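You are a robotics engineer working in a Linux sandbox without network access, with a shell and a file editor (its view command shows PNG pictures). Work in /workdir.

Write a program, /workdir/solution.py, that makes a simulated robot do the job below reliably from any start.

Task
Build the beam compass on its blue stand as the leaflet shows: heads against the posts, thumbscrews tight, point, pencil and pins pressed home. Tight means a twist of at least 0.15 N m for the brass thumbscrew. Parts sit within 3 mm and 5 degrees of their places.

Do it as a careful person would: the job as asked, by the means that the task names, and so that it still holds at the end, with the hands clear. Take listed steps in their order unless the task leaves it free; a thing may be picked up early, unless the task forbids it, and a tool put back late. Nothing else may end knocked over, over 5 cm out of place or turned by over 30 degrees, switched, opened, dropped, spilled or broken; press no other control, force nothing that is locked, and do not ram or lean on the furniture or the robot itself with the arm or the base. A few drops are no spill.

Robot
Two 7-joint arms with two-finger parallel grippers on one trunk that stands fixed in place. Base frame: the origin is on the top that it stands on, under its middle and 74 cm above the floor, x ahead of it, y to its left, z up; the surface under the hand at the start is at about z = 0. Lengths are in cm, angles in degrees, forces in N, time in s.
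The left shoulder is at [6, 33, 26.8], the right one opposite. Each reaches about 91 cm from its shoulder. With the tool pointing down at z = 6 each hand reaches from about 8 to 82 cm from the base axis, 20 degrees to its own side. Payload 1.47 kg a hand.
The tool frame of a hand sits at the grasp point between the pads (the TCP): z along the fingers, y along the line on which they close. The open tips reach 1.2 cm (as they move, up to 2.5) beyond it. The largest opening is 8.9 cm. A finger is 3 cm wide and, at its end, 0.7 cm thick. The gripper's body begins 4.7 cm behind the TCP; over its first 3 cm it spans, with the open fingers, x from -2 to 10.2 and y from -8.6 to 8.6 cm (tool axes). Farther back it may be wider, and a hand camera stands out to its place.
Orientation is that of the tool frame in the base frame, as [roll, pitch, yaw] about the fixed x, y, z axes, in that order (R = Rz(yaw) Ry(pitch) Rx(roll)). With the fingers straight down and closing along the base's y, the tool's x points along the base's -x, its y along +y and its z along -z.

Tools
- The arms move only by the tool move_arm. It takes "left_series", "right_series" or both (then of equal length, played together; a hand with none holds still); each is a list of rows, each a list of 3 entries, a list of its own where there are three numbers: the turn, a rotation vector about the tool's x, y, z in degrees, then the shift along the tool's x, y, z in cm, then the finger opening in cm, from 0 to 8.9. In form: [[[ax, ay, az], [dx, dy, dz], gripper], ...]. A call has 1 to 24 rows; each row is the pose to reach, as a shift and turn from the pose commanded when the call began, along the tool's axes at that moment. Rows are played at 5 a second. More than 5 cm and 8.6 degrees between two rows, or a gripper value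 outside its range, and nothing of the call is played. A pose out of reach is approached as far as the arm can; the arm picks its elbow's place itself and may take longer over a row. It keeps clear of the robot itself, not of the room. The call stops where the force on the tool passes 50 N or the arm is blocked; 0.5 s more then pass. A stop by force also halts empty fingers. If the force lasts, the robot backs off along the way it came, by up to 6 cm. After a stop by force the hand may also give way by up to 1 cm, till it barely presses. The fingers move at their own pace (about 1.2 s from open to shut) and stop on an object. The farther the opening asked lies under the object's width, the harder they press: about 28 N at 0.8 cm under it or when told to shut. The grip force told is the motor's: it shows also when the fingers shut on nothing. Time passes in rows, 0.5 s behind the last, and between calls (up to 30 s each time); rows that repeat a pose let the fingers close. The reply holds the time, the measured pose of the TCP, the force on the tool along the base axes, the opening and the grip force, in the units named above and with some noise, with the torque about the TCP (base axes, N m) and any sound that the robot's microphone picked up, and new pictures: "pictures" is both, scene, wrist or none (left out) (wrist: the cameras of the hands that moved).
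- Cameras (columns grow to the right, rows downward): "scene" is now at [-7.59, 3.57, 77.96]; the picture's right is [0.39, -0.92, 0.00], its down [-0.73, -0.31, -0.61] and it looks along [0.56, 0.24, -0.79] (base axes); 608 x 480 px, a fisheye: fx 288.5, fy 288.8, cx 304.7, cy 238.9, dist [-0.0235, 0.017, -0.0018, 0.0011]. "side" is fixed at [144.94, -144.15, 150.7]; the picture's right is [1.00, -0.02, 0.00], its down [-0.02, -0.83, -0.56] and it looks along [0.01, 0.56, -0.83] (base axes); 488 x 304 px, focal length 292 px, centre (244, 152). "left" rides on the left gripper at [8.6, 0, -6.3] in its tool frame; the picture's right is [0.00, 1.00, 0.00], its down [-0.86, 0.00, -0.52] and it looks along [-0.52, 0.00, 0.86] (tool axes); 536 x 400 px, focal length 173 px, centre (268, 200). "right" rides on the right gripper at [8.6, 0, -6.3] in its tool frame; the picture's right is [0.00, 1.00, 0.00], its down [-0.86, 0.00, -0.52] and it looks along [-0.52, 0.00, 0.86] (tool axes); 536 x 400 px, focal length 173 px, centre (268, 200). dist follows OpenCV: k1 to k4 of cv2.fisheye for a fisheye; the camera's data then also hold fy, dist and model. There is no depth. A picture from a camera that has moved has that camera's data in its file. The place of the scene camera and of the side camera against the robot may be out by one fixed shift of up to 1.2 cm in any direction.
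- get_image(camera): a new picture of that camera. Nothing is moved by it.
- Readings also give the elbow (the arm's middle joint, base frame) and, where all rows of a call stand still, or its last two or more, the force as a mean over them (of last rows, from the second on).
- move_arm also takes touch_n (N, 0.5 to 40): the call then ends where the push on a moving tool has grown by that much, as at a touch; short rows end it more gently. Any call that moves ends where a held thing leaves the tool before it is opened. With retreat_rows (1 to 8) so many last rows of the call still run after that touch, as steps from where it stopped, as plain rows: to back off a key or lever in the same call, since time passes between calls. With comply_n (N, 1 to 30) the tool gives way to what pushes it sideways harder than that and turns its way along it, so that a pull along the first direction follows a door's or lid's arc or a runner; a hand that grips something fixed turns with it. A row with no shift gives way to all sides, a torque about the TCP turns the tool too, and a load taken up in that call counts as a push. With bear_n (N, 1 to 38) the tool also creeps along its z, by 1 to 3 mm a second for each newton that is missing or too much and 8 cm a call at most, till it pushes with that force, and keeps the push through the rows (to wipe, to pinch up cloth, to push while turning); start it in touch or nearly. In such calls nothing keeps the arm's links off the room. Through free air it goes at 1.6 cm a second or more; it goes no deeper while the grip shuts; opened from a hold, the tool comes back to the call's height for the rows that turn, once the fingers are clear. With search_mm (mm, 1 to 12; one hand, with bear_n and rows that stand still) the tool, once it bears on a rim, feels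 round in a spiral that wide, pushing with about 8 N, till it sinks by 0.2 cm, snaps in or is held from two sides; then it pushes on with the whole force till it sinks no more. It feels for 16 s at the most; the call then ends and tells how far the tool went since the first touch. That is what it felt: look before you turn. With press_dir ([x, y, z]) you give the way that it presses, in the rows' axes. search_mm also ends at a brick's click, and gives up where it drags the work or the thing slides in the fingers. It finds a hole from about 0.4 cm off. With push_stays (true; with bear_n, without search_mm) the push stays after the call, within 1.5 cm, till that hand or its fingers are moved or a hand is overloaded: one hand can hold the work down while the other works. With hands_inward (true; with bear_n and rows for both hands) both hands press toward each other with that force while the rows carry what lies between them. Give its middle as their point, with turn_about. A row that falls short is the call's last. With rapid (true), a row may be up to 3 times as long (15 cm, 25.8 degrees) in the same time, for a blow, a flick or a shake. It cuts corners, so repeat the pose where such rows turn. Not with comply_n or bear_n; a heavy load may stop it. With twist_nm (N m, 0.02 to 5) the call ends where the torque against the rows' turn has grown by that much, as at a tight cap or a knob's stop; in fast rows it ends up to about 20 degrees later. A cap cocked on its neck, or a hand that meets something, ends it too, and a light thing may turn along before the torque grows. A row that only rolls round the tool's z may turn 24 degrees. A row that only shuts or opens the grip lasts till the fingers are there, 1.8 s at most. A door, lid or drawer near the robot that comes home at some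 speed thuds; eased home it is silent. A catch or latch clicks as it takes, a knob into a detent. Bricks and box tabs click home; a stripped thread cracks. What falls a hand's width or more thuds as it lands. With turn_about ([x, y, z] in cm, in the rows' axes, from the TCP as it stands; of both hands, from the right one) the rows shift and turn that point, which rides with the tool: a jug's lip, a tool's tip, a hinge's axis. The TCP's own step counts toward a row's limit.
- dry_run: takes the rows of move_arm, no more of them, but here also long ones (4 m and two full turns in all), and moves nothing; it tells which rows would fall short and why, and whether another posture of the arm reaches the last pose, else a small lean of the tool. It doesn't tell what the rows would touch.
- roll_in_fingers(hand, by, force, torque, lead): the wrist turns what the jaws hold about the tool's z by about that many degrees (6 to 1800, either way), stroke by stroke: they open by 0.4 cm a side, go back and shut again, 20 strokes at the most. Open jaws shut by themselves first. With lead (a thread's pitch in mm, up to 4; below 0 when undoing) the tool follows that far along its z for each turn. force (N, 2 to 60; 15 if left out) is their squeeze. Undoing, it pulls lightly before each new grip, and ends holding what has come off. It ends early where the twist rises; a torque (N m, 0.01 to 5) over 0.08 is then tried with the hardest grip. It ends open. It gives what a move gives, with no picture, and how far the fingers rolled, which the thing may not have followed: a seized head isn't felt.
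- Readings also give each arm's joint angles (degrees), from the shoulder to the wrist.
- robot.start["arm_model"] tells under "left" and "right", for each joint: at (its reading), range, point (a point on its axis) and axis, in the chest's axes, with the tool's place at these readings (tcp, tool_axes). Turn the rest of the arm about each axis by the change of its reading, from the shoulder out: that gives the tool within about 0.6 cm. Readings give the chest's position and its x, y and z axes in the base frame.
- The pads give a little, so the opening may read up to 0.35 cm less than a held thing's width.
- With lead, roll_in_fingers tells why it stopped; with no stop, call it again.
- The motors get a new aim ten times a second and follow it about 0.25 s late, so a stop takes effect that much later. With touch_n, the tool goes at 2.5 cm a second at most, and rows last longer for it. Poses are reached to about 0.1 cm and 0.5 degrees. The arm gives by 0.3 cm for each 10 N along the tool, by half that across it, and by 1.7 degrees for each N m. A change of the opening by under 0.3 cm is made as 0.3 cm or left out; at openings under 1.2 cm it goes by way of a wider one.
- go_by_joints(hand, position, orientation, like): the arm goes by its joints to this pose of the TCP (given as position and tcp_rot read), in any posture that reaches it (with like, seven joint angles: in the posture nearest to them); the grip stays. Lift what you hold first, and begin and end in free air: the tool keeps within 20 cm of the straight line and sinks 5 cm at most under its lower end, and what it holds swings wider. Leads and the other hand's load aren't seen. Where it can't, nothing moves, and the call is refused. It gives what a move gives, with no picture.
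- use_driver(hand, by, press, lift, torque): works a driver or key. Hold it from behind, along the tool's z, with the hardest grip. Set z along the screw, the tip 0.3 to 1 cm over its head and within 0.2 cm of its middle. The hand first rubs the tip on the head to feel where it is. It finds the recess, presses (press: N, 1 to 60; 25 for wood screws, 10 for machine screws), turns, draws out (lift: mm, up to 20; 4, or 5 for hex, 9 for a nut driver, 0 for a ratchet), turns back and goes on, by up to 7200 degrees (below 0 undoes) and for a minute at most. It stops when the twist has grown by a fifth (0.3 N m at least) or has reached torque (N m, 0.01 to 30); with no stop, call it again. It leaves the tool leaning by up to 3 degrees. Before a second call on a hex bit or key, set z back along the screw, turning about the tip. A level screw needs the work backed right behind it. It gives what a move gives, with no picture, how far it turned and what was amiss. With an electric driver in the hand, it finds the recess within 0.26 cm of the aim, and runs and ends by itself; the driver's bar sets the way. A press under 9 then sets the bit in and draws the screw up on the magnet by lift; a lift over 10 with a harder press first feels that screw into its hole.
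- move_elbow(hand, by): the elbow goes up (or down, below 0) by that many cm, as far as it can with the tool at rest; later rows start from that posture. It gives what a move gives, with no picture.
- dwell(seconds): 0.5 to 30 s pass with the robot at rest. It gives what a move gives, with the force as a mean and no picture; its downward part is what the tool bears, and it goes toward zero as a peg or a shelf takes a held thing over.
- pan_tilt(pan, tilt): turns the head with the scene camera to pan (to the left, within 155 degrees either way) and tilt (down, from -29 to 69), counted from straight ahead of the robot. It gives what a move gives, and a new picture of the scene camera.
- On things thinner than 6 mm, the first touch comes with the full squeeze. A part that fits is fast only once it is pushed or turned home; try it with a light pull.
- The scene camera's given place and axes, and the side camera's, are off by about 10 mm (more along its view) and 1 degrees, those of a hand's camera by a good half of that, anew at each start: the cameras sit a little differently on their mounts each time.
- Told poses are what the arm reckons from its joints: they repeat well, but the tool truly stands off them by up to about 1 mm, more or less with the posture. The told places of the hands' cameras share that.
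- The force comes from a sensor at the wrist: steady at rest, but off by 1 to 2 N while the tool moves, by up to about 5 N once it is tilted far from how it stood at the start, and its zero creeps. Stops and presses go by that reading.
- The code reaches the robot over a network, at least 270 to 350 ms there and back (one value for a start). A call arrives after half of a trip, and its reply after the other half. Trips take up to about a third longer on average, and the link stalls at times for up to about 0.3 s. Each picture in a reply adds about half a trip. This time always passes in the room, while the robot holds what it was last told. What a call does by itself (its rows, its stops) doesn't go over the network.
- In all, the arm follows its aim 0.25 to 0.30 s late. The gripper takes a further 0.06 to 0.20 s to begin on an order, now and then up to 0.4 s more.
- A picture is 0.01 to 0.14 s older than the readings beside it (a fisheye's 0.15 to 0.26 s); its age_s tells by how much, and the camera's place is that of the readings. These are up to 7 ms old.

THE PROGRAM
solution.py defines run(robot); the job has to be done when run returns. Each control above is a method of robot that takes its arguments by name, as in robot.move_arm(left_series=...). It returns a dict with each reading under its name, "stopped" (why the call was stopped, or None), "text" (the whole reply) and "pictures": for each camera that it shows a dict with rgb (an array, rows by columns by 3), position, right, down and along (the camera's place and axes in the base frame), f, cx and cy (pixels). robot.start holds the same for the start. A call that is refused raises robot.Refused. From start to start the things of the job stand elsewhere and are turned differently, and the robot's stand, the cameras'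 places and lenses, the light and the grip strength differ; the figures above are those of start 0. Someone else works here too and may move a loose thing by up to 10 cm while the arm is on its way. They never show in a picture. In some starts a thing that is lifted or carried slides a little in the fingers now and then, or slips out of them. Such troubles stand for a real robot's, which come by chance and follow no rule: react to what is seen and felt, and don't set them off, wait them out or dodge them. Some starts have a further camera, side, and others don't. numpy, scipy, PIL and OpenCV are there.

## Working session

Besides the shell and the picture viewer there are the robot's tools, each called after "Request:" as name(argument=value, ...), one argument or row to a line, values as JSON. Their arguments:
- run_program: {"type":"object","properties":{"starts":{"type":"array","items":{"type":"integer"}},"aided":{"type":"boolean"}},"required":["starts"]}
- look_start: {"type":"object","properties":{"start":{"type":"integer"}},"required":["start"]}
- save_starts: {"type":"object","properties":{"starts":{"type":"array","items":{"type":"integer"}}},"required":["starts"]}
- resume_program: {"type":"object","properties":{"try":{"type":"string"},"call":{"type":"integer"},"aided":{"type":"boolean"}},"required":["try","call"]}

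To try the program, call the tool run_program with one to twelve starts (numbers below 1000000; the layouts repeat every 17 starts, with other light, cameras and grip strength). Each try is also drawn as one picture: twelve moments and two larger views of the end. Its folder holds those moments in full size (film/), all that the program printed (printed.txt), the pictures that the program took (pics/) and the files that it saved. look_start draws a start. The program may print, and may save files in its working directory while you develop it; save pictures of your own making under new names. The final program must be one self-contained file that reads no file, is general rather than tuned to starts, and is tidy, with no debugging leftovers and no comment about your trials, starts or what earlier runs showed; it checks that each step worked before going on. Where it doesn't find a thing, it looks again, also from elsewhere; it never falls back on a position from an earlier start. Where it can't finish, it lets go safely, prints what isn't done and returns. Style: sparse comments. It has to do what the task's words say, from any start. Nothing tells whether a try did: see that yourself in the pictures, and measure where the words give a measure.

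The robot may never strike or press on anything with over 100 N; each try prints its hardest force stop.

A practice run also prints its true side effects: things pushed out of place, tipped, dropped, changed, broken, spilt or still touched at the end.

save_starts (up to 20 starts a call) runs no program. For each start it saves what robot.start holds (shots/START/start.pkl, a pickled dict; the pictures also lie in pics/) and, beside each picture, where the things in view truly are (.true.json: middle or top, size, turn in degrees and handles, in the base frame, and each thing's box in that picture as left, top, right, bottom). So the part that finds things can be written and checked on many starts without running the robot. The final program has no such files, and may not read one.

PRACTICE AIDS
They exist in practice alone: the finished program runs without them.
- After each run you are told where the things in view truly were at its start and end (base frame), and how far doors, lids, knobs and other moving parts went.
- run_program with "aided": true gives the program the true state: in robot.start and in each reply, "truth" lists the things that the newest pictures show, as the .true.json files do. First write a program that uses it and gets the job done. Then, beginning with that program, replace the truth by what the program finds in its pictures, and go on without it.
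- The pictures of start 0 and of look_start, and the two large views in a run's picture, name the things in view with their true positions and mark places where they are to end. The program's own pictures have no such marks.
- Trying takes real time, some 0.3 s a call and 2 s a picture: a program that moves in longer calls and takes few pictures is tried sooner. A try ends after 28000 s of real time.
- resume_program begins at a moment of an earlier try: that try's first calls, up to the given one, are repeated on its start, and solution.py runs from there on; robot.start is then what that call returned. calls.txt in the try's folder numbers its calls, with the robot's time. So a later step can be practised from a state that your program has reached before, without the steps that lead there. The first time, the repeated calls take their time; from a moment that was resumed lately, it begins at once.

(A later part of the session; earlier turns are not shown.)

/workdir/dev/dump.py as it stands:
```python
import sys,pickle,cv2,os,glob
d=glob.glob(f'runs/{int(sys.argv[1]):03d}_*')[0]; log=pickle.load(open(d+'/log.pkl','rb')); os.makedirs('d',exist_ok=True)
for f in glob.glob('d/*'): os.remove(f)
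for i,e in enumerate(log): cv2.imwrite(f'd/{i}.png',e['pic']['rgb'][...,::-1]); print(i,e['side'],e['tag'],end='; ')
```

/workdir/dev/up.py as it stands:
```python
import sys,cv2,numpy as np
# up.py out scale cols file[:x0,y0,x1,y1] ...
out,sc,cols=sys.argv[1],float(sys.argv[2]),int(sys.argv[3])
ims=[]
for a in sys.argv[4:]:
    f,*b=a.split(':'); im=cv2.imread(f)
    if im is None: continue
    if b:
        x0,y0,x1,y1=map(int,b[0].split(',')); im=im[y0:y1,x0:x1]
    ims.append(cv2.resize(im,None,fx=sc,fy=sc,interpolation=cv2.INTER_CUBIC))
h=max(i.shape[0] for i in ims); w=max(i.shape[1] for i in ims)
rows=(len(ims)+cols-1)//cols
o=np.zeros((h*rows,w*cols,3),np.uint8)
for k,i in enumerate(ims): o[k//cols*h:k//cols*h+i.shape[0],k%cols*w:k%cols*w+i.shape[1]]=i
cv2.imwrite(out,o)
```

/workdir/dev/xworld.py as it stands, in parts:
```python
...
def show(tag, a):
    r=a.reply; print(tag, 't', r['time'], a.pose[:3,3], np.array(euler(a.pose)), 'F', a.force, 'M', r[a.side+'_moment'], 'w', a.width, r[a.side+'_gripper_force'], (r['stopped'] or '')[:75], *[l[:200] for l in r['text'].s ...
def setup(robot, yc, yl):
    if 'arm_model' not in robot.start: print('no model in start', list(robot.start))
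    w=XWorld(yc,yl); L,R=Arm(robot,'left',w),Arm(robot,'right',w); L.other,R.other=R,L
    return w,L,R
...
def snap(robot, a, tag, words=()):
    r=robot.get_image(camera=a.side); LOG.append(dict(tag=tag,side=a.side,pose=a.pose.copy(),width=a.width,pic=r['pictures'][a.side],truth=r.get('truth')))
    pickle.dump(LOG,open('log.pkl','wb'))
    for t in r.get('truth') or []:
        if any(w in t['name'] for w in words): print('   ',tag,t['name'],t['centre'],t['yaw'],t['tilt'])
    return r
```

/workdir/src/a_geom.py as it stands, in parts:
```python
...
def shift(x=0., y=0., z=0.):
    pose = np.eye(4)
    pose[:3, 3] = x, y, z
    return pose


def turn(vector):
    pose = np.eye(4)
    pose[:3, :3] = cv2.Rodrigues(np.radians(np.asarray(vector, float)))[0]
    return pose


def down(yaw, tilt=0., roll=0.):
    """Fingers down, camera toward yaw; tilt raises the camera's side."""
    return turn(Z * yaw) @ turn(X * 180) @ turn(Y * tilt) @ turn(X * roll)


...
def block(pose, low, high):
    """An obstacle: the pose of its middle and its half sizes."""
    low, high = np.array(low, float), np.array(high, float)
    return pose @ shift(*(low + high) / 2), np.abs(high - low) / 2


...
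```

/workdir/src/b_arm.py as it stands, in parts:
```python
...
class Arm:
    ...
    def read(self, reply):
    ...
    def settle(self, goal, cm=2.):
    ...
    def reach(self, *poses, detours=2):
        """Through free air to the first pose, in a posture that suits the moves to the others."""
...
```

View /workdir/d/a.png

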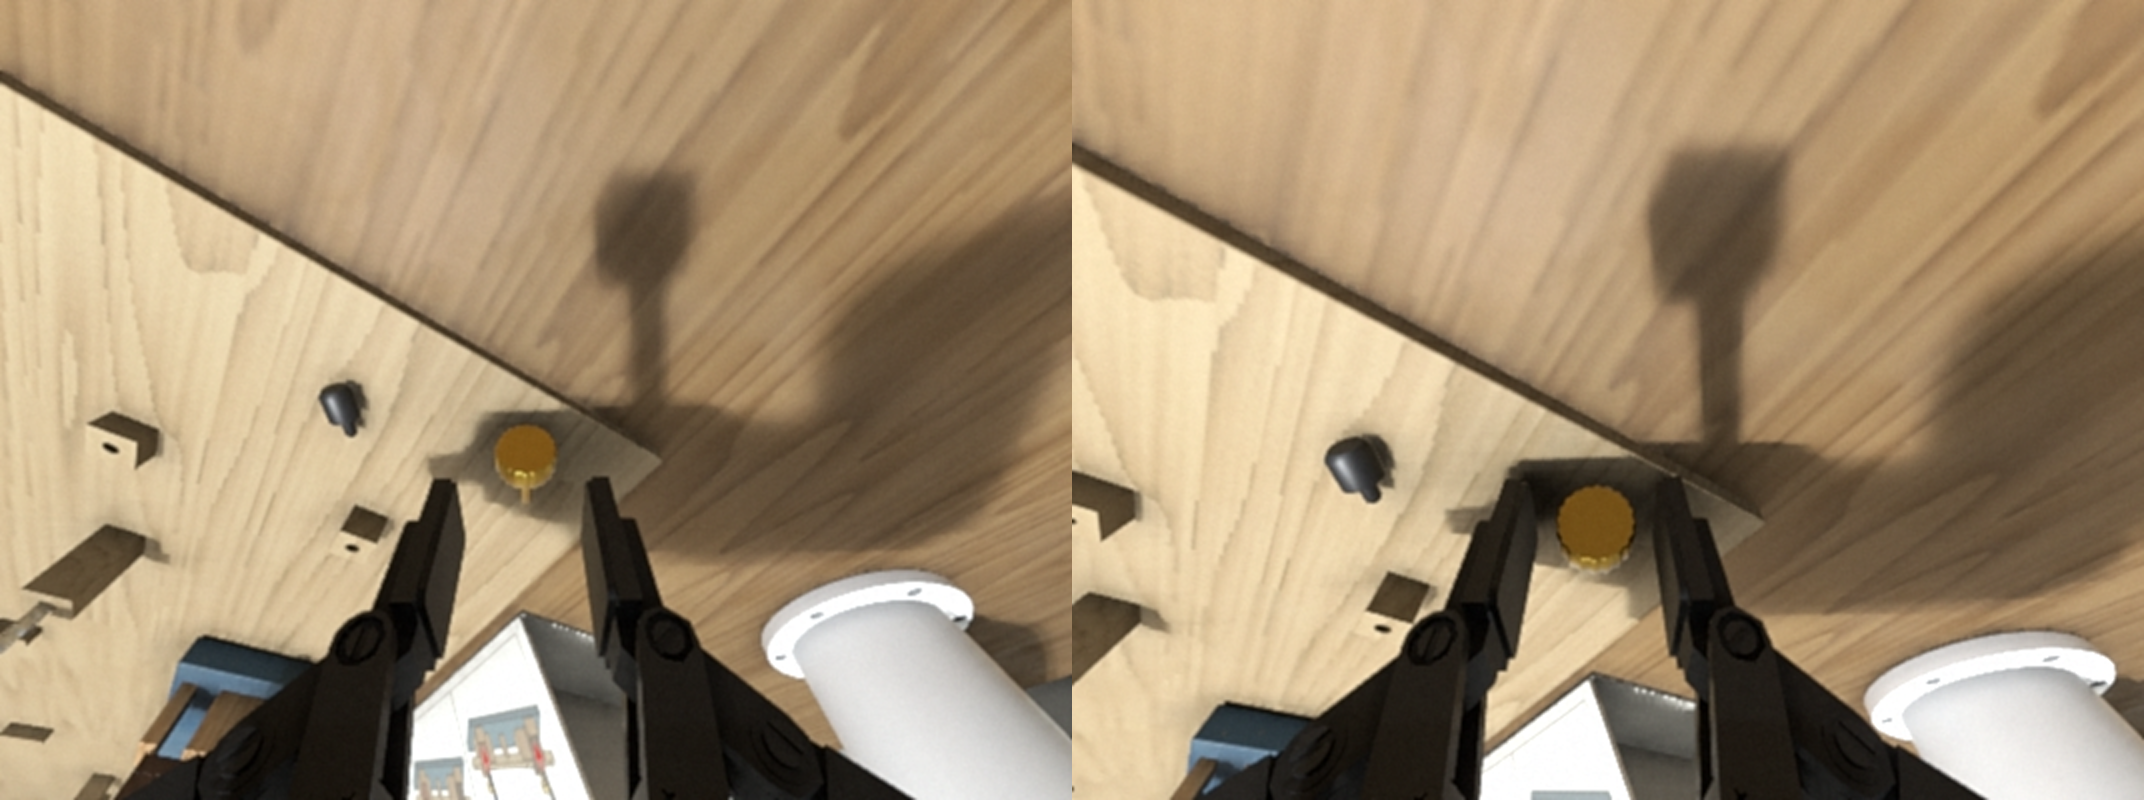

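View /workdir/runs/018_start19/film.png

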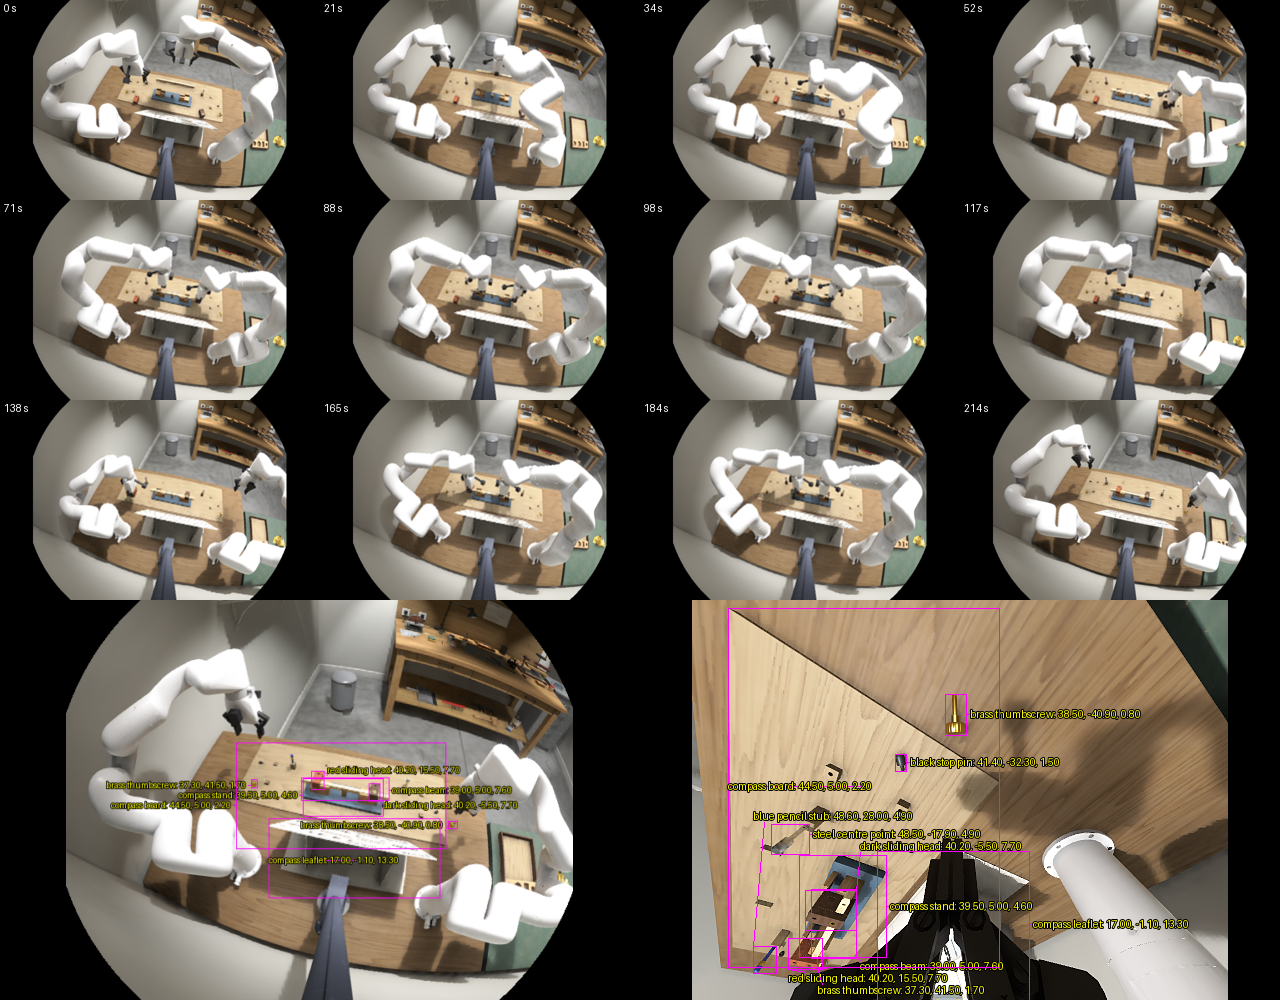

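Request:
resume_program(
  try="runs/017_start19",
  call=101,
  aided=true,
)

```text
start 19: the program ran to its end; ended at 249 s after 32 calls; force stops 0; side effects: none; picture: runs/019_start19/film.png
truly, at the start (base frame, cm): compass beam middle [54.0, 5.0, 2.7], turned 90.0 degrees; dark sliding head middle [31.6, -18.9, 2.7], turned 110.0 degrees; red sliding head middle [31.0, 30.6, 2.7], turned 92.0 degrees; brass thumbscrew middle [33.7, -33.5, 1.7], turned 166.0 degrees; steel centre point middle [48.5, -18.0, 4.9], turned 90.0 degrees; black stop pin middle [41.4, -32.3, 1.5], turned -144.0 degrees; brass thumbscrew middle [37.3, 41.5, 1.7], turned 75.0 degrees; blue pencil stub middle [48.6, 28.0, 4.9], turned 90.0 degrees; black stop pin middle [47.6, 42.3, 1.5], turned -176.0 degrees; compass stand middle [39.5, 5.0, 4.6], turned 90.0 degrees; compass board middle [44.5, 5.0, 2.2], turned 90.0 degrees; compass leaflet middle [17.0, -1.1, 13.3], turned 91.0 degrees
truly, at the end (base frame, cm): compass beam middle [39.0, 5.0, 7.6], turned 90.0 degrees; dark sliding head middle [40.2, -5.6, 7.7], turned 89.0 degrees; red sliding head middle [40.3, 15.5, 7.7], turned 90.0 degrees; brass thumbscrew middle [39.0, -5.5, 11.0], turned -45.0 degrees; brass thumbscrew middle [37.3, 41.5, 1.7], turned 74.0 degrees; blue pencil stub middle [48.6, 28.0, 4.9], turned 90.0 degrees; black stop pin middle [47.6, 42.3, 1.5], turned -175.0 degrees; compass stand middle [39.5, 5.0, 4.6], turned 90.0 degrees; compass board middle [44.5, 5.0, 2.2], turned 90.0 degrees; compass leaflet middle [17.0, -1.1, 13.3], turned 91.0 degrees

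0 180 2218
20 -160 1000
40 -140 1000
60 -120 2348
80 -100 2388
100 -80 2
120 -60 27
140 -40 1572
160 -20 1753
180 0 1736
200 20 1776
220 40 1609
240 60 19
260 80 12
280 100 4
300 120 5
320 140 6
340 160 9
    above dark sliding head [40.2, -5.5, 7.7] 90.0 1
    above red sliding head [40.2, 15.5, 7.7] 90.0 1
    above brass thumbscrew [39.0, -5.5, 12.6] -45.0 1
    above brass thumbscrew [37.3, 41.5, 1.7] 74.0 73
over t 223.0 [39.74 -6.8  13.77] [180.  -74.  120.1] F [ 0.  -1.3  0.8] M [-0.13, -0.09, -0.1] w 2.33 28.4 
    over brass thumbscrew [39.0, -5.5, 11.8] -45.0 1
    over brass thumbscrew [37.3, 41.5, 1.7] 74.0 73
in t 225.0 [39.76 -6.83 13.65] [179.9 -74.  120.1] F [-0.2 -1.1  0.8] M [-0.13, -0.1, -0.13] w 2.33 28.6 
in t 226.7 [39.77 -6.82 13.51] [180.  -74.  120.1] F [ 0.1 -1.2  0.9] M [-0.15, -0.1, -0.1] w 2.33 27.7 
in t 228.1 [39.77 -6.84 13.42] [180.  -74.  120.1] F [ 0.  -1.3  0.8] M [-0.12, -0.09, -0.1] w 2.33 28.3 
in t 229.5 [39.77 -6.82 13.32] [180.  -74.  120.1] F [ 0.  -1.1  0.7] M [-0.13, -0.09, -0.09] w 2.33 27.9 
in t 231.0 [39.76 -6.83 13.19] [180.  -74.  120.1] F [ 0.  -1.   0.9] M [-0.15, -0.1, -0.09] w 2.33 27.8 
in t 232.4 [39.76 -6.83 13.19] [180.  -74.  120.1] F [ 0.  -1.   0.9] M [-0.16, -0.1, -0.08] w 2.33 28.1 
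in t 234.0 [39.75 -6.82 13.1 ] [180.  -74.  120.1] F [ 0.  -0.9  0.8] M [-0.15, -0.09, -0.09] w 2.33 28.1 
in t 235.7 [39.75 -6.81 12.97] [180.  -74.  120.1] F [-0.1 -1.2  0.9] M [-0.15, -0.11, -0.12] w 2.33 27.7 
in t 237.3 [39.75 -6.82 12.86] [179.3 -74.  120.2] F [ 0.4 -0.8  2.7] M [-0.07, -0.16, -0.1] w 2.33 27.8 
in t 239.0 [39.75 -6.83 12.85] [179.1 -74.1 120.4] F [-0.2 -1.4  4.4] M [-0.06, -0.17, -0.12] w 2.33 28.1 
in t 240.6 [39.76 -6.85 12.82] [179.5 -74.4 120.6] F [-0.4 -2.   8.5] M [-0.04, -0.2, -0.13] w 2.33 27.1 
in t 242.2 [39.76 -6.84 12.81] [179.4 -74.5 120.7] F [-0.6 -2.2 10.9] M [-0.01, -0.16, -0.12] w 2.33 28.2 
in t 243.9 [39.73 -6.81 12.85] [-179.8  -73.9  120. ] F [-0.1 -0.4  2.8] M [-0.05, -0.09, -0.13] w 2.33 27.8 stopped in row 4 (right hand): the force on the tool changed by as much as 
    in dark sliding head [40.2, -5.6, 7.7] 89.0 1
    in red sliding head [40.3, 15.5, 7.7] 90.0 1
    in brass thumbscrew [39.0, -5.5, 11.0] -45.0 1
    in brass thumbscrew [37.3, 41.5, 1.7] 74.0 73
    let brass thumbscrew [39.0, -5.5, 11.0] -45.0 0
    let brass thumbscrew [37.3, 41.5, 1.7] 74.0 73
    back brass thumbscrew [39.0, -5.5, 11.0] -45.0 0
    back brass thumbscrew [37.3, 41.5, 1.7] 74.0 73
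```

```bash
cd /workdir; tail -3 runs/019_start19/calls.txt; python3 dev/dump.py 19; python3 dev/up.py d/a.png 2 2 d/2.png d/3.png d/5.png d/7.png; cat > dev/x7.py <<'EOF'
def run(robot):
    w,L,R=setup(robot,5,-1.1); S=w.S
    w.b+=[block(S,(-.6,-16.2,6.7),(.6,16.2,8.5)),block(S,(-1.4,9,5.9),(3.9,12,9.5)),block(S,(-1.4,-12,5.9),(3.9,-9,9.5))]
    w.b+=[block(S@shift(0,-10.5),(-1.2,-1.2,9),(1.2,1.2,13.1))]
    R.opening=4; L.opening=7.5
    a=R; s=-1
    g=S@shift(0,10.5*s,11.9-.3+2.54)@down(0)
    a.reach(shift(z=6)@g,g,g@turn(Z*90),g@turn(Z*-90)); snap(robot,a,'above',['screw']); a.settle(g); show('at',a); snap(robot,a,'around')
    for k in range(4):
        a.read(robot.roll_in_fingers(hand=a.side,by=720,force=15,torque=.2,lead=.8)); show('roll',a); print(a.reply['text']); print({k:v for k,v in a.reply.items() if k not in('text','truth','pictures') and not k.startswith(('left','right','chest'))})
        snap(robot,a,'rolled',['screw','stand','dark'])
EOF
cat src/a_geom.py src/b_arm.py dev/xworld.py dev/x7.py > solution.py
```

```text
131 246.6 s get_image
132 248.2 s move_arm
133 248.5 s get_image
0 right near; 1 right around; 2 right lifted; 3 right above; 4 right over; 5 right in; 6 right let; 7 right back; 
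```

View /workdir/d/a.png

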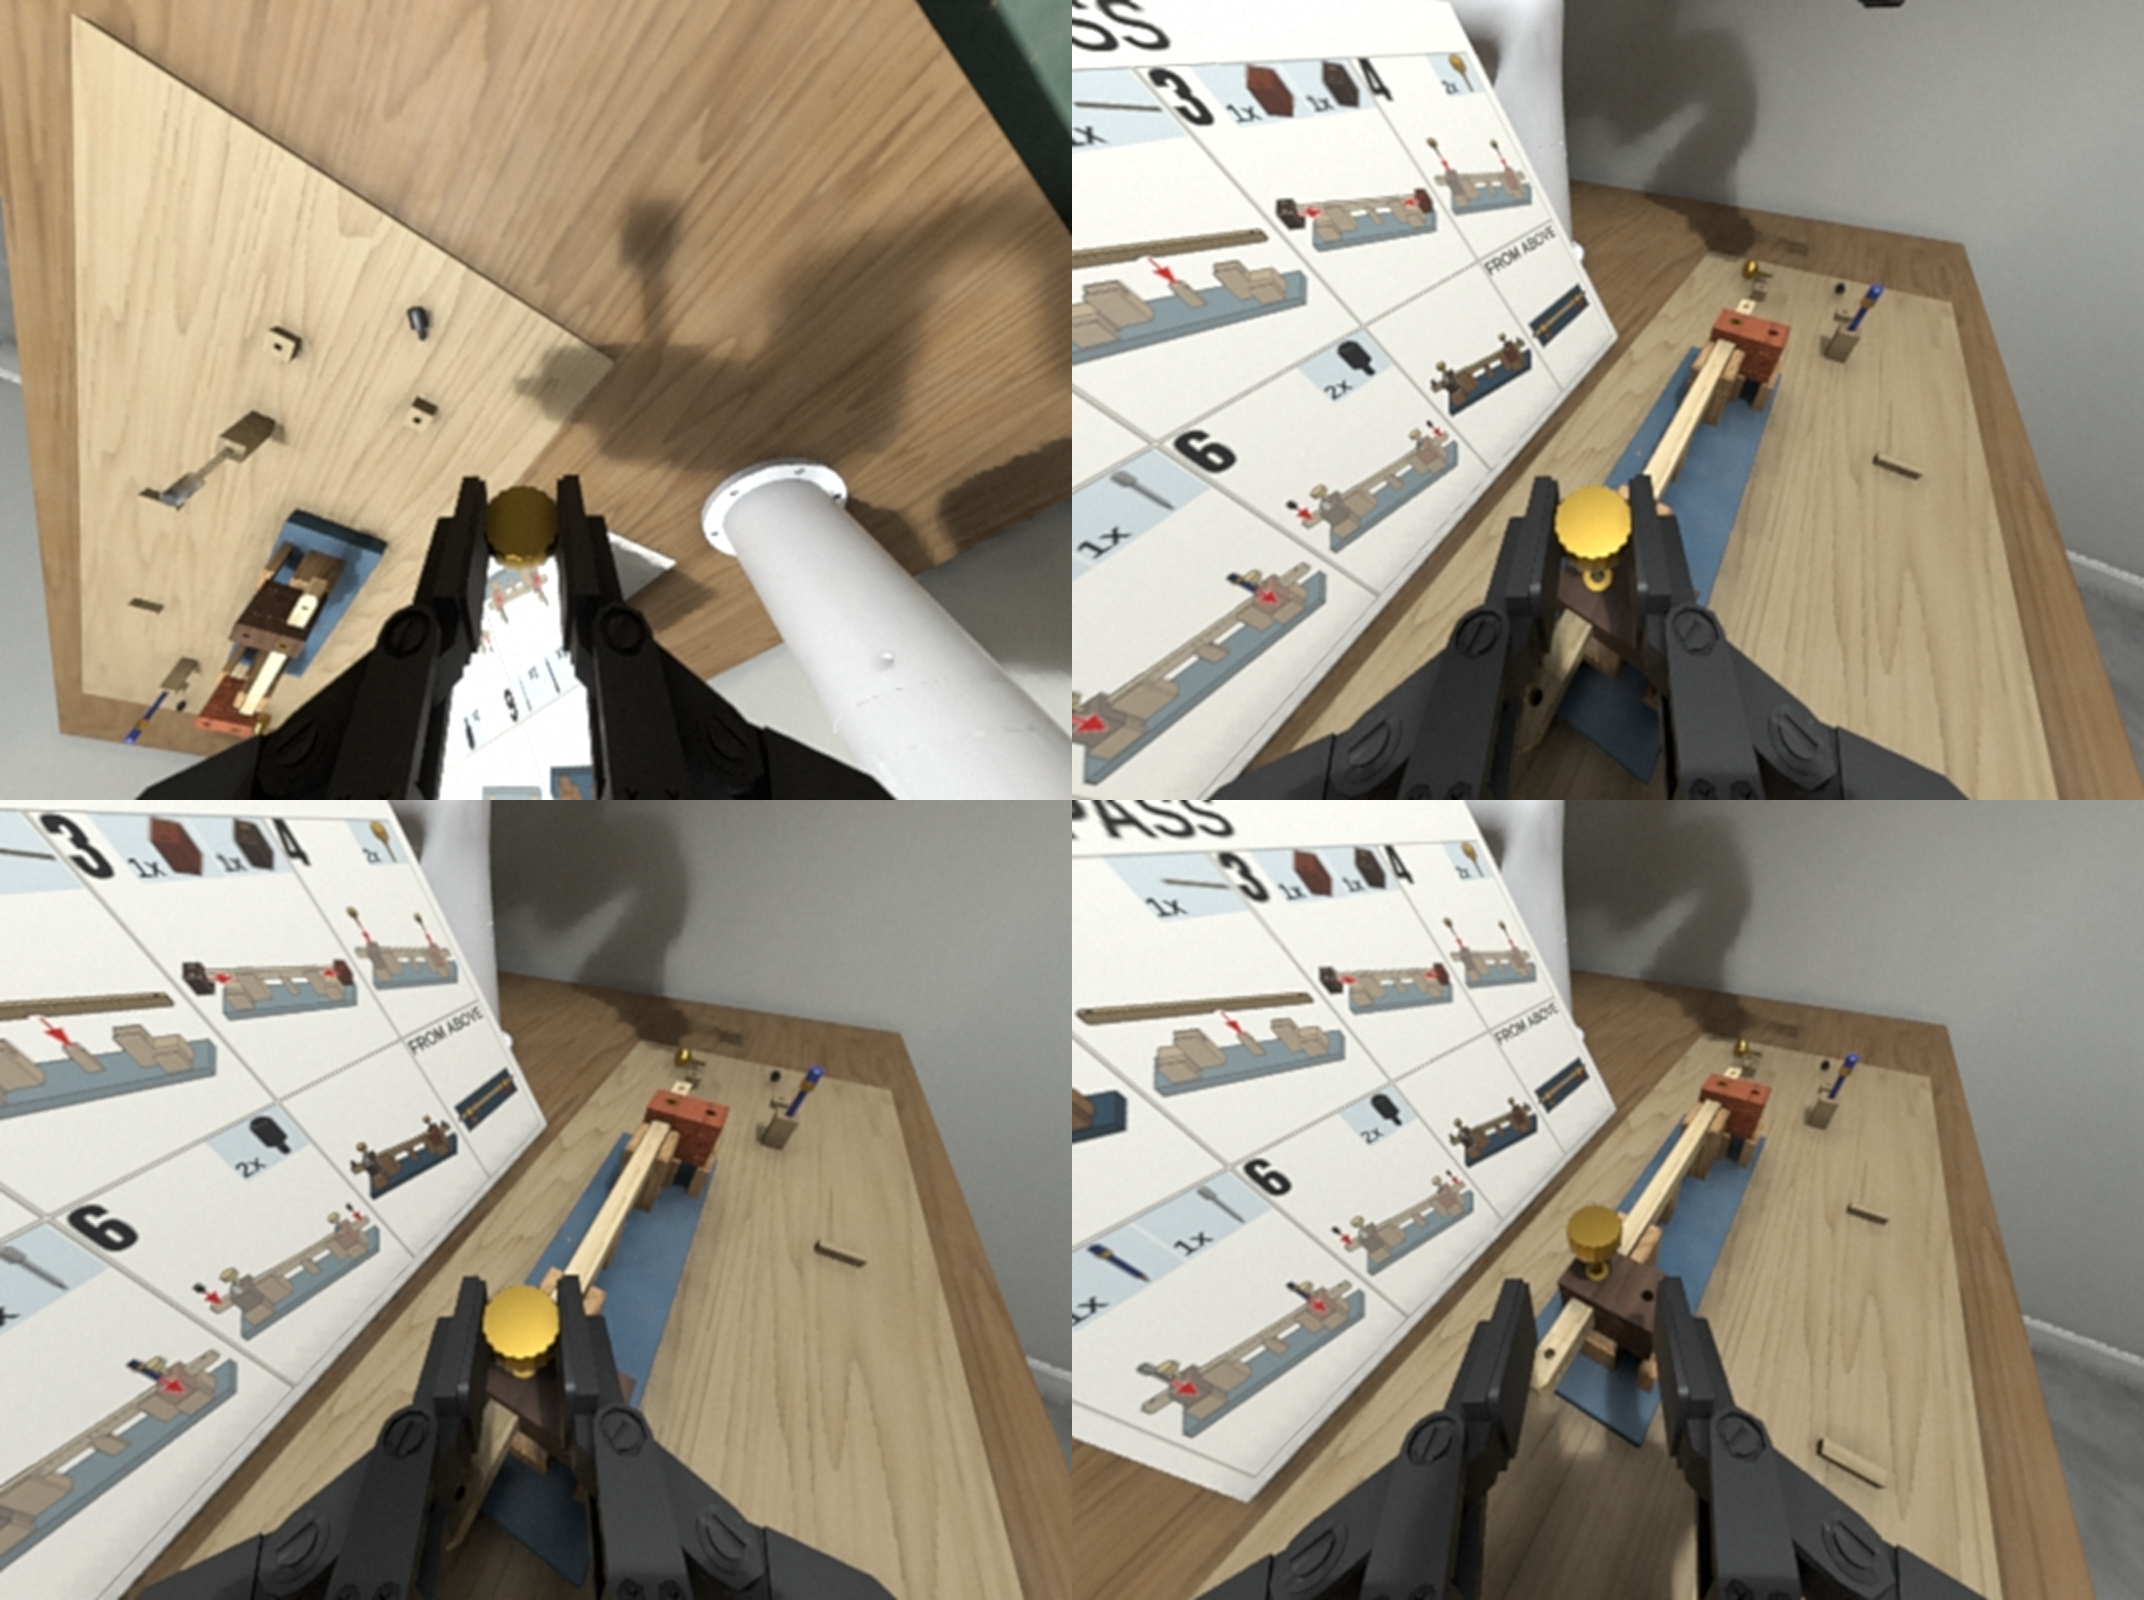

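Request:
resume_program(
  try="runs/019_start19",
  call=132,
  aided=true,
)

```text
start 19: the program ran to its end; ended at 395 s after 12 calls; force stops 0; side effects: none; picture: runs/020_start19/film.png
truly, at the start (base frame, cm): compass beam middle [54.0, 5.0, 2.7], turned 90.0 degrees; dark sliding head middle [31.6, -18.9, 2.7], turned 110.0 degrees; red sliding head middle [31.0, 30.6, 2.7], turned 92.0 degrees; brass thumbscrew middle [33.7, -33.5, 1.7], turned 166.0 degrees; steel centre point middle [48.5, -18.0, 4.9], turned 90.0 degrees; black stop pin middle [41.4, -32.3, 1.5], turned -144.0 degrees; brass thumbscrew middle [37.3, 41.5, 1.7], turned 75.0 degrees; blue pencil stub middle [48.6, 28.0, 4.9], turned 90.0 degrees; black stop pin middle [47.6, 42.3, 1.5], turned -176.0 degrees; compass stand middle [39.5, 5.0, 4.6], turned 90.0 degrees; compass board middle [44.5, 5.0, 2.2], turned 90.0 degrees; compass leaflet middle [17.0, -1.1, 13.3], turned 91.0 degrees
truly, at the end (base frame, cm): compass beam middle [39.0, 5.0, 7.6], turned 90.0 degrees; dark sliding head middle [40.2, -5.6, 7.7], turned 89.0 degrees; red sliding head middle [40.2, 15.5, 7.7], turned 90.0 degrees; brass thumbscrew middle [39.0, -5.5, 10.6], turned 168.0 degrees; steel centre point middle [48.6, -17.9, 4.9], turned 90.0 degrees; black stop pin middle [41.3, -32.3, 1.5], turned -144.0 degrees; brass thumbscrew middle [37.3, 41.5, 1.7], turned 74.0 degrees; blue pencil stub middle [48.6, 28.0, 4.9], turned 90.0 degrees; black stop pin middle [47.6, 42.3, 1.5], turned -176.0 degrees; compass stand middle [39.5, 5.0, 4.6], turned 90.0 degrees; compass board middle [44.5, 5.0, 2.2], turned 90.0 degrees; compass leaflet middle [17.0, -1.1, 13.3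], turned 91.0 degrees; squaring jig middle [17.2, 6.5, -18.5], turned 90.0 degrees; clamping bar middle [14.0, -16.2, -20.6], turned 90.0 degrees
_moment: [-0.01, 0.02, 0.01]
left_width: 7.53
left_gripper_force: 0.1
left_joint angles: [67.3, -54.5, -52.1, 130.2, -39.8, 90.1, 30.2]
left_elbow: [1.4, 54.92, 46.49]
right_position: [39.04, -5.5, 13.64]
right_tcp_rot: [-179.2, -0.7, 37.7]
right_contact_force: [-0.1, 0.2, 0.4]
right_mean force: [-0.09, 0.16, 0.39]
right_moment: [-0.03, -0.02, 0.0]
right_width: 3.47
right_gripper_force: 0.0
right_joint angles: [24.5, -0.7, 15.0, 134.2, 1.3, 45.8, 0.8]
right_elbow: [9.69, -29.8, 56.2]
chest position: [-0.0, 0.0, 26.79]
chest axes: [[1.0, 0.0, 0.0], [0.0, 1.0, 0.0], [0.0, 0.0, 1.0]]
head pan, tilt: [15.4, 59.0]
fingers rolled: 113.0
strokes: 4
stopped: the twist at the wrist rose to the torque asked for
{'stopped': 'the twist at the wrist rose to the torque asked for', 'time': 381.5, 'head pan, tilt': [15.4, 59.0], 'fingers rolled': 113.0, 'strokes': 4}
    rolled dark sliding head [40.2, -5.6, 7.7] 89.0 0
    rolled brass thumbscrew [38.9, -5.5, 10.6] 174.0 0
    rolled brass thumbscrew [37.3, 41.5, 1.7] 74.0 73
    rolled compass stand [39.5, 5.0, 4.6] 90.0 0
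roll t 394.3 [39.06 -5.54 13.62] [-179.2   -0.7   32.2] F [-0.1  0.1  0.5] M [-0.01, -0.01, -0.01] w 3.47 0.0 the twist at the wrist rose to the torque asked for fingers rolled: 1.0 strokes: 2
time: 394.3
left_position: [40.03, 38.0, 27.95]
left_tcp_rot: [179.7, -0.1, 0.0]
left_contact_force: [0.0, 0.2, -0.1]
left_mean force: [0.03, 0.03, -0.18]
left_moment: [-0.03, 0.0, 0.01]
left_width: 7.53
left_gripper_force: 0.0
left_joint angles: [67.3, -54.5, -52.1, 130.2, -39.8, 90.1, 30.2]
left_elbow: [1.4, 54.92, 46.49]
right_position: [39.06, -5.54, 13.62]
right_tcp_rot: [-179.2, -0.7, 32.2]
right_contact_force: [-0.1, 0.1, 0.5]
right_mean force: [0.03, 0.05, 0.5]
right_moment: [-0.01, -0.01, -0.01]
right_width: 3.47
right_gripper_force: 0.0
right_joint angles: [24.3, -0.8, 15.1, 134.3, 1.2, 45.7, 6.4]
right_elbow: [9.69, -29.8, 56.2]
chest position: [-0.0, 0.0, 26.79]
chest axes: [[1.0, 0.0, 0.0], [0.0, 1.0, 0.0], [0.0, 0.0, 1.0]]
head pan, tilt: [15.4, 59.0]
fingers rolled: 1.0
strokes: 2
stopped: the twist at the wrist rose to the torque asked for
{'stopped': 'the twist at the wrist rose to the torque asked for', 'time': 394.3, 'head pan, tilt': [15.4, 59.0], 'fingers rolled': 1.0, 'strokes': 2}
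    rolled dark sliding head [40.2, -5.6, 7.7] 89.0 0
    rolled brass thumbscrew [39.0, -5.5, 10.6] 168.0 0
    rolled brass thumbscrew [37.3, 41.5, 1.7] 74.0 73
    rolled compass stand [39.5, 5.0, 4.6] 90.0 0
```

```bash
cd /workdir; grep -E "^(roll|at| +(rolled|above))" runs/020_start19/printed.txt | grep -v "37.3, 41.5" | cut -c1-260; tail -12 runs/020_start19/calls.txt;  python3 dev/dump.py 20; python3 dev/up.py d/a.png 2 2 d/0.png d/1.png d/4.png d/5.png
```

```text
    above brass thumbscrew [39.0, -5.5, 11.0] -45.0 0
at t 255.3 [38.97 -5.54 14.14] [-180.    -0.     0.1] F [-0.1  0.2  0.5] M [-0.03, -0.01, 0.01] w 4.0 0.2 
roll t 306.2 [38.95 -5.5  13.85] [-179.6   -0.1   -0.2] F [-0.1 -0.1  0.4] M [0.02, 0.0, 0.0] w 3.47 0.0  fingers rolled: 720.0 strokes: 6
    rolled dark sliding head [40.2, -5.5, 7.7] 89.0 0
    rolled brass thumbscrew [39.0, -5.5, 10.8] -45.0 0
    rolled compass stand [39.5, 5.0, 4.6] 90.0 0
roll t 356.6 [39.   -5.55 13.66] [-179.2   -0.1   -0.5] F [0.  0.1 0.4] M [0.0, 0.0, -0.01] w 3.47 0.1  fingers rolled: 720.0 strokes: 6
    rolled dark sliding head [40.2, -5.6, 7.7] 90.0 1
    rolled brass thumbscrew [39.0, -5.6, 10.6] -42.0 1
    rolled compass stand [39.5, 5.0, 4.6] 90.0 0
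roll t 381.5 [39.04 -5.5  13.64] [-179.2   -0.7   37.7] F [-0.1  0.2  0.4] M [-0.03, -0.02, 0.0] w 3.47 0.0 the twist at the wrist rose to the torque asked for fingers rolled: 113.0 strokes: 4
    rolled dark sliding head [40.2, -5.6, 7.7] 89.0 0
    rolled brass thumbscrew [38.9, -5.5, 10.6] 174.0 0
    rolled compass stand [39.5, 5.0, 4.6] 90.0 0
roll t 394.3 [39.06 -5.54 13.62] [-179.2   -0.7   32.2] F [-0.1  0.1  0.5] M [-0.01, -0.01, -0.01] w 3.47 0.0 the twist at the wrist rose to the torque asked for fingers rolled: 1.0 strokes: 2
    rolled dark sliding head [40.2, -5.6, 7.7] 89.0 0
    rolled brass thumbscrew [39.0, -5.5, 10.6] 168.0 0
    rolled compass stand [39.5, 5.0, 4.6] 90.0 0
133 253.0 s move_arm
134 253.3 s get_image
135 255.3 s move_arm
136 255.6 s get_image
137 306.2 s roll_in_fingers
138 306.5 s get_image
139 356.6 s roll_in_fingers
140 356.9 s get_image
141 381.5 s roll_in_fingers
142 381.8 s get_image
143 394.3 s roll_in_fingers
144 394.6 s get_image
0 right above; 1 right around; 2 right rolled; 3 right rolled; 4 right rolled; 5 right rolled; 
```

View /workdir/d/a.png

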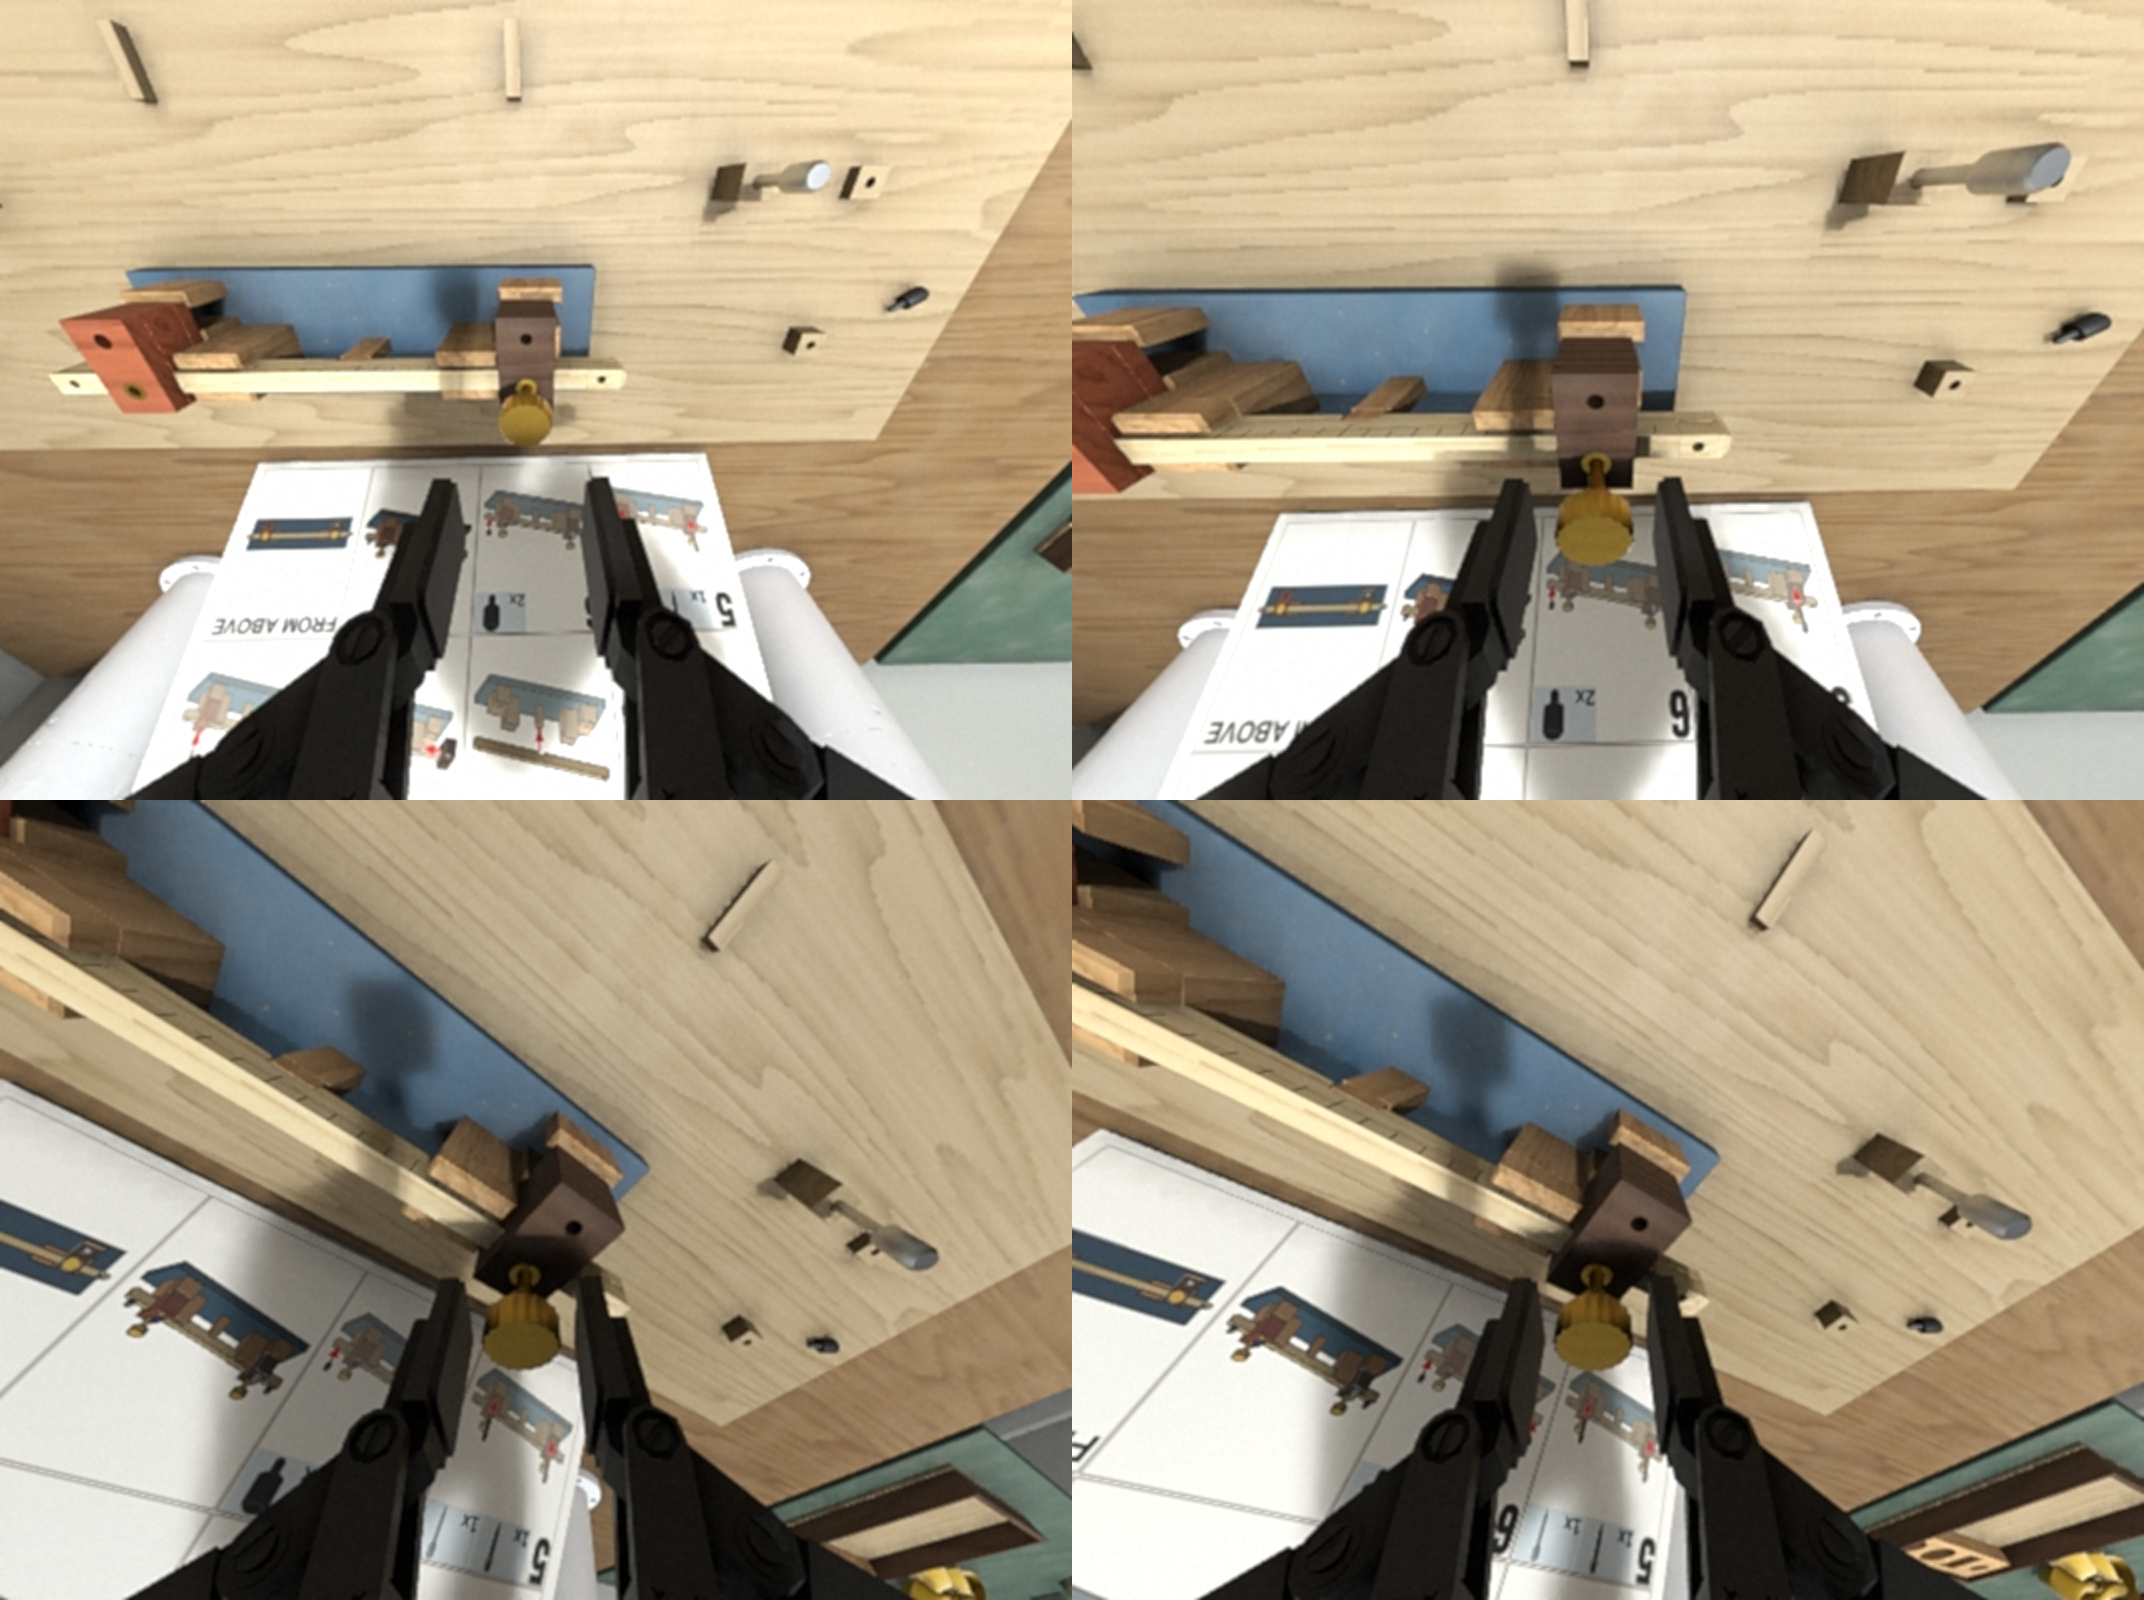

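```bash
cd /workdir; cat > dev/x8.py <<'EOF'
def run(robot):
    w,L,R=setup(robot,5,-1.1); S=w.S
    a=R; a.opening=3.5
    for tq in (.15,.2,.25,.3,.4,.5):
        a.read(robot.roll_in_fingers(hand=a.side,by=120,force=15,torque=tq,lead=1.)); show('roll %s'%tq,a)
        snap(robot,a,'rolled',['screw','stand','dark'])
EOF
cat src/a_geom.py src/b_arm.py dev/xworld.py dev/x8.py > solution.py
```

```text
(no output)
```

Request:
resume_program(
  try="runs/020_start19",
  call=141,
  aided=true,
)

```text
start 19: the program ran to its end; ended at 477 s after 12 calls; force stops 0; side effects: none; picture: runs/021_start19/film.png
truly, at the start (base frame, cm): compass beam middle [54.0, 5.0, 2.7], turned 90.0 degrees; dark sliding head middle [31.6, -18.9, 2.7], turned 110.0 degrees; red sliding head middle [31.0, 30.6, 2.7], turned 92.0 degrees; brass thumbscrew middle [33.7, -33.5, 1.7], turned 166.0 degrees; steel centre point middle [48.5, -18.0, 4.9], turned 90.0 degrees; black stop pin middle [41.4, -32.3, 1.5], turned -144.0 degrees; brass thumbscrew middle [37.3, 41.5, 1.7], turned 75.0 degrees; blue pencil stub middle [48.6, 28.0, 4.9], turned 90.0 degrees; black stop pin middle [47.6, 42.3, 1.5], turned -176.0 degrees; compass stand middle [39.5, 5.0, 4.6], turned 90.0 degrees; compass board middle [44.5, 5.0, 2.2], turned 90.0 degrees; compass leaflet middle [17.0, -1.1, 13.3], turned 91.0 degrees
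truly, at the end (base frame, cm): compass beam middle [39.0, 5.0, 7.6], turned 90.0 degrees; dark sliding head middle [40.2, -5.6, 7.7], turned 89.0 degrees; red sliding head middle [40.3, 15.5, 7.7], turned 90.0 degrees; brass thumbscrew middle [38.9, -5.6, 10.6], turned 125.0 degrees; brass thumbscrew middle [37.3, 41.5, 1.7], turned 74.0 degrees; blue pencil stub middle [48.6, 28.0, 4.9], turned 90.0 degrees; black stop pin middle [47.6, 42.3, 1.5], turned -176.0 degrees; compass stand middle [39.5, 5.0, 4.6], turned 90.0 degrees; compass board middle [44.5, 5.0, 2.2], turned 90.0 degrees; compass leaflet middle [17.0, -1.1, 13.3], turned 91.0 degrees; squaring jig middle [17.2, 6.5, -18.5], turned 90.0 degrees; clamping bar middle [14.0, -16.2, -20.6], turned 90.0 degrees
roll 0.15 t 393.7 [39.06 -5.53 13.63] [-179.2   -0.7   35.7] F [-0.3 -0.1  0.3] M [0.01, -0.04, -0.01] w 3.47 0.1 the twist at the wrist rose to the torque asked for fingers rolled: 1.0 strokes: 2
    rolled dark sliding head [40.2, -5.6, 7.7] 89.0 0
    rolled brass thumbscrew [39.0, -5.6, 10.6] 171.0 0
    rolled brass thumbscrew [37.3, 41.5, 1.7] 74.0 73
    rolled compass stand [39.5, 5.0, 4.6] 90.0 0
roll 0.2 t 406.4 [39.06 -5.54 13.62] [-179.2   -0.7   31.3] F [-0.1 -0.1  0.4] M [0.01, -0.01, -0.01] w 3.47 0.0 the twist at the wrist rose to the torque asked for fingers rolled: 1.0 strokes: 2
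    rolled dark sliding head [40.2, -5.6, 7.7] 89.0 0
    rolled brass thumbscrew [38.9, -5.6, 10.6] 166.0 0
    rolled brass thumbscrew [37.3, 41.5, 1.7] 74.0 73
    rolled compass stand [39.5, 5.0, 4.6] 90.0 0
roll 0.25 t 419.3 [39.1  -5.54 13.6 ] [-179.4   -0.8   24.1] F [-0.2  0.   0.4] M [0.01, -0.02, -0.01] w 3.47 0.0 the twist at the wrist rose to the torque asked for fingers rolled: 1.0 strokes: 2
    rolled dark sliding head [40.2, -5.6, 7.7] 89.0 0
    rolled brass thumbscrew [39.0, -5.6, 10.6] 160.0 0
    rolled brass thumbscrew [37.3, 41.5, 1.7] 74.0 73
    rolled compass stand [39.5, 5.0, 4.6] 90.0 0
roll 0.3 t 432.2 [39.09 -5.55 13.58] [-179.6   -0.9   14.3] F [-0.1 -0.1  0.2] M [0.01, -0.02, 0.0] w 3.47 0.1 the twist at the wrist rose to the torque asked for fingers rolled: 1.0 strokes: 2
    rolled dark sliding head [40.2, -5.6, 7.7] 89.0 0
    rolled brass thumbscrew [39.0, -5.6, 10.6] 150.0 0
    rolled brass thumbscrew [37.3, 41.5, 1.7] 74.0 73
    rolled compass stand [39.5, 5.0, 4.6] 90.0 0
roll 0.4 t 451.6 [38.85 -5.63 13.53] [-179.7    0.5 -120.4] F [-0.1  0.1  0.3] M [-0.02, 0.0, 0.0] w 3.53 0.0  fingers rolled: 120.0 strokes: 3
    rolled dark sliding head [40.2, -5.5, 7.7] 88.0 0
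    rolled brass thumbscrew [38.9, -5.5, 10.6] 128.0 0
    rolled brass thumbscrew [37.3, 41.5, 1.7] 74.0 73
    rolled compass stand [39.5, 5.0, 4.6] 90.0 0
roll 0.5 t 476.1 [38.85 -5.58 13.46] [-179.3    0.   -59.6] F [-0.3  0.3  0.3] M [-0.05, -0.04, -0.01] w 3.53 0.1  fingers rolled: 120.0 strokes: 3
    rolled dark sliding head [40.2, -5.6, 7.7] 89.0 0
    rolled brass thumbscrew [38.9, -5.6, 10.6] 125.0 0
    rolled brass thumbscrew [37.3, 41.5, 1.7] 74.0 73
    rolled compass stand [39.5, 5.0, 4.6] 90.0 0
```

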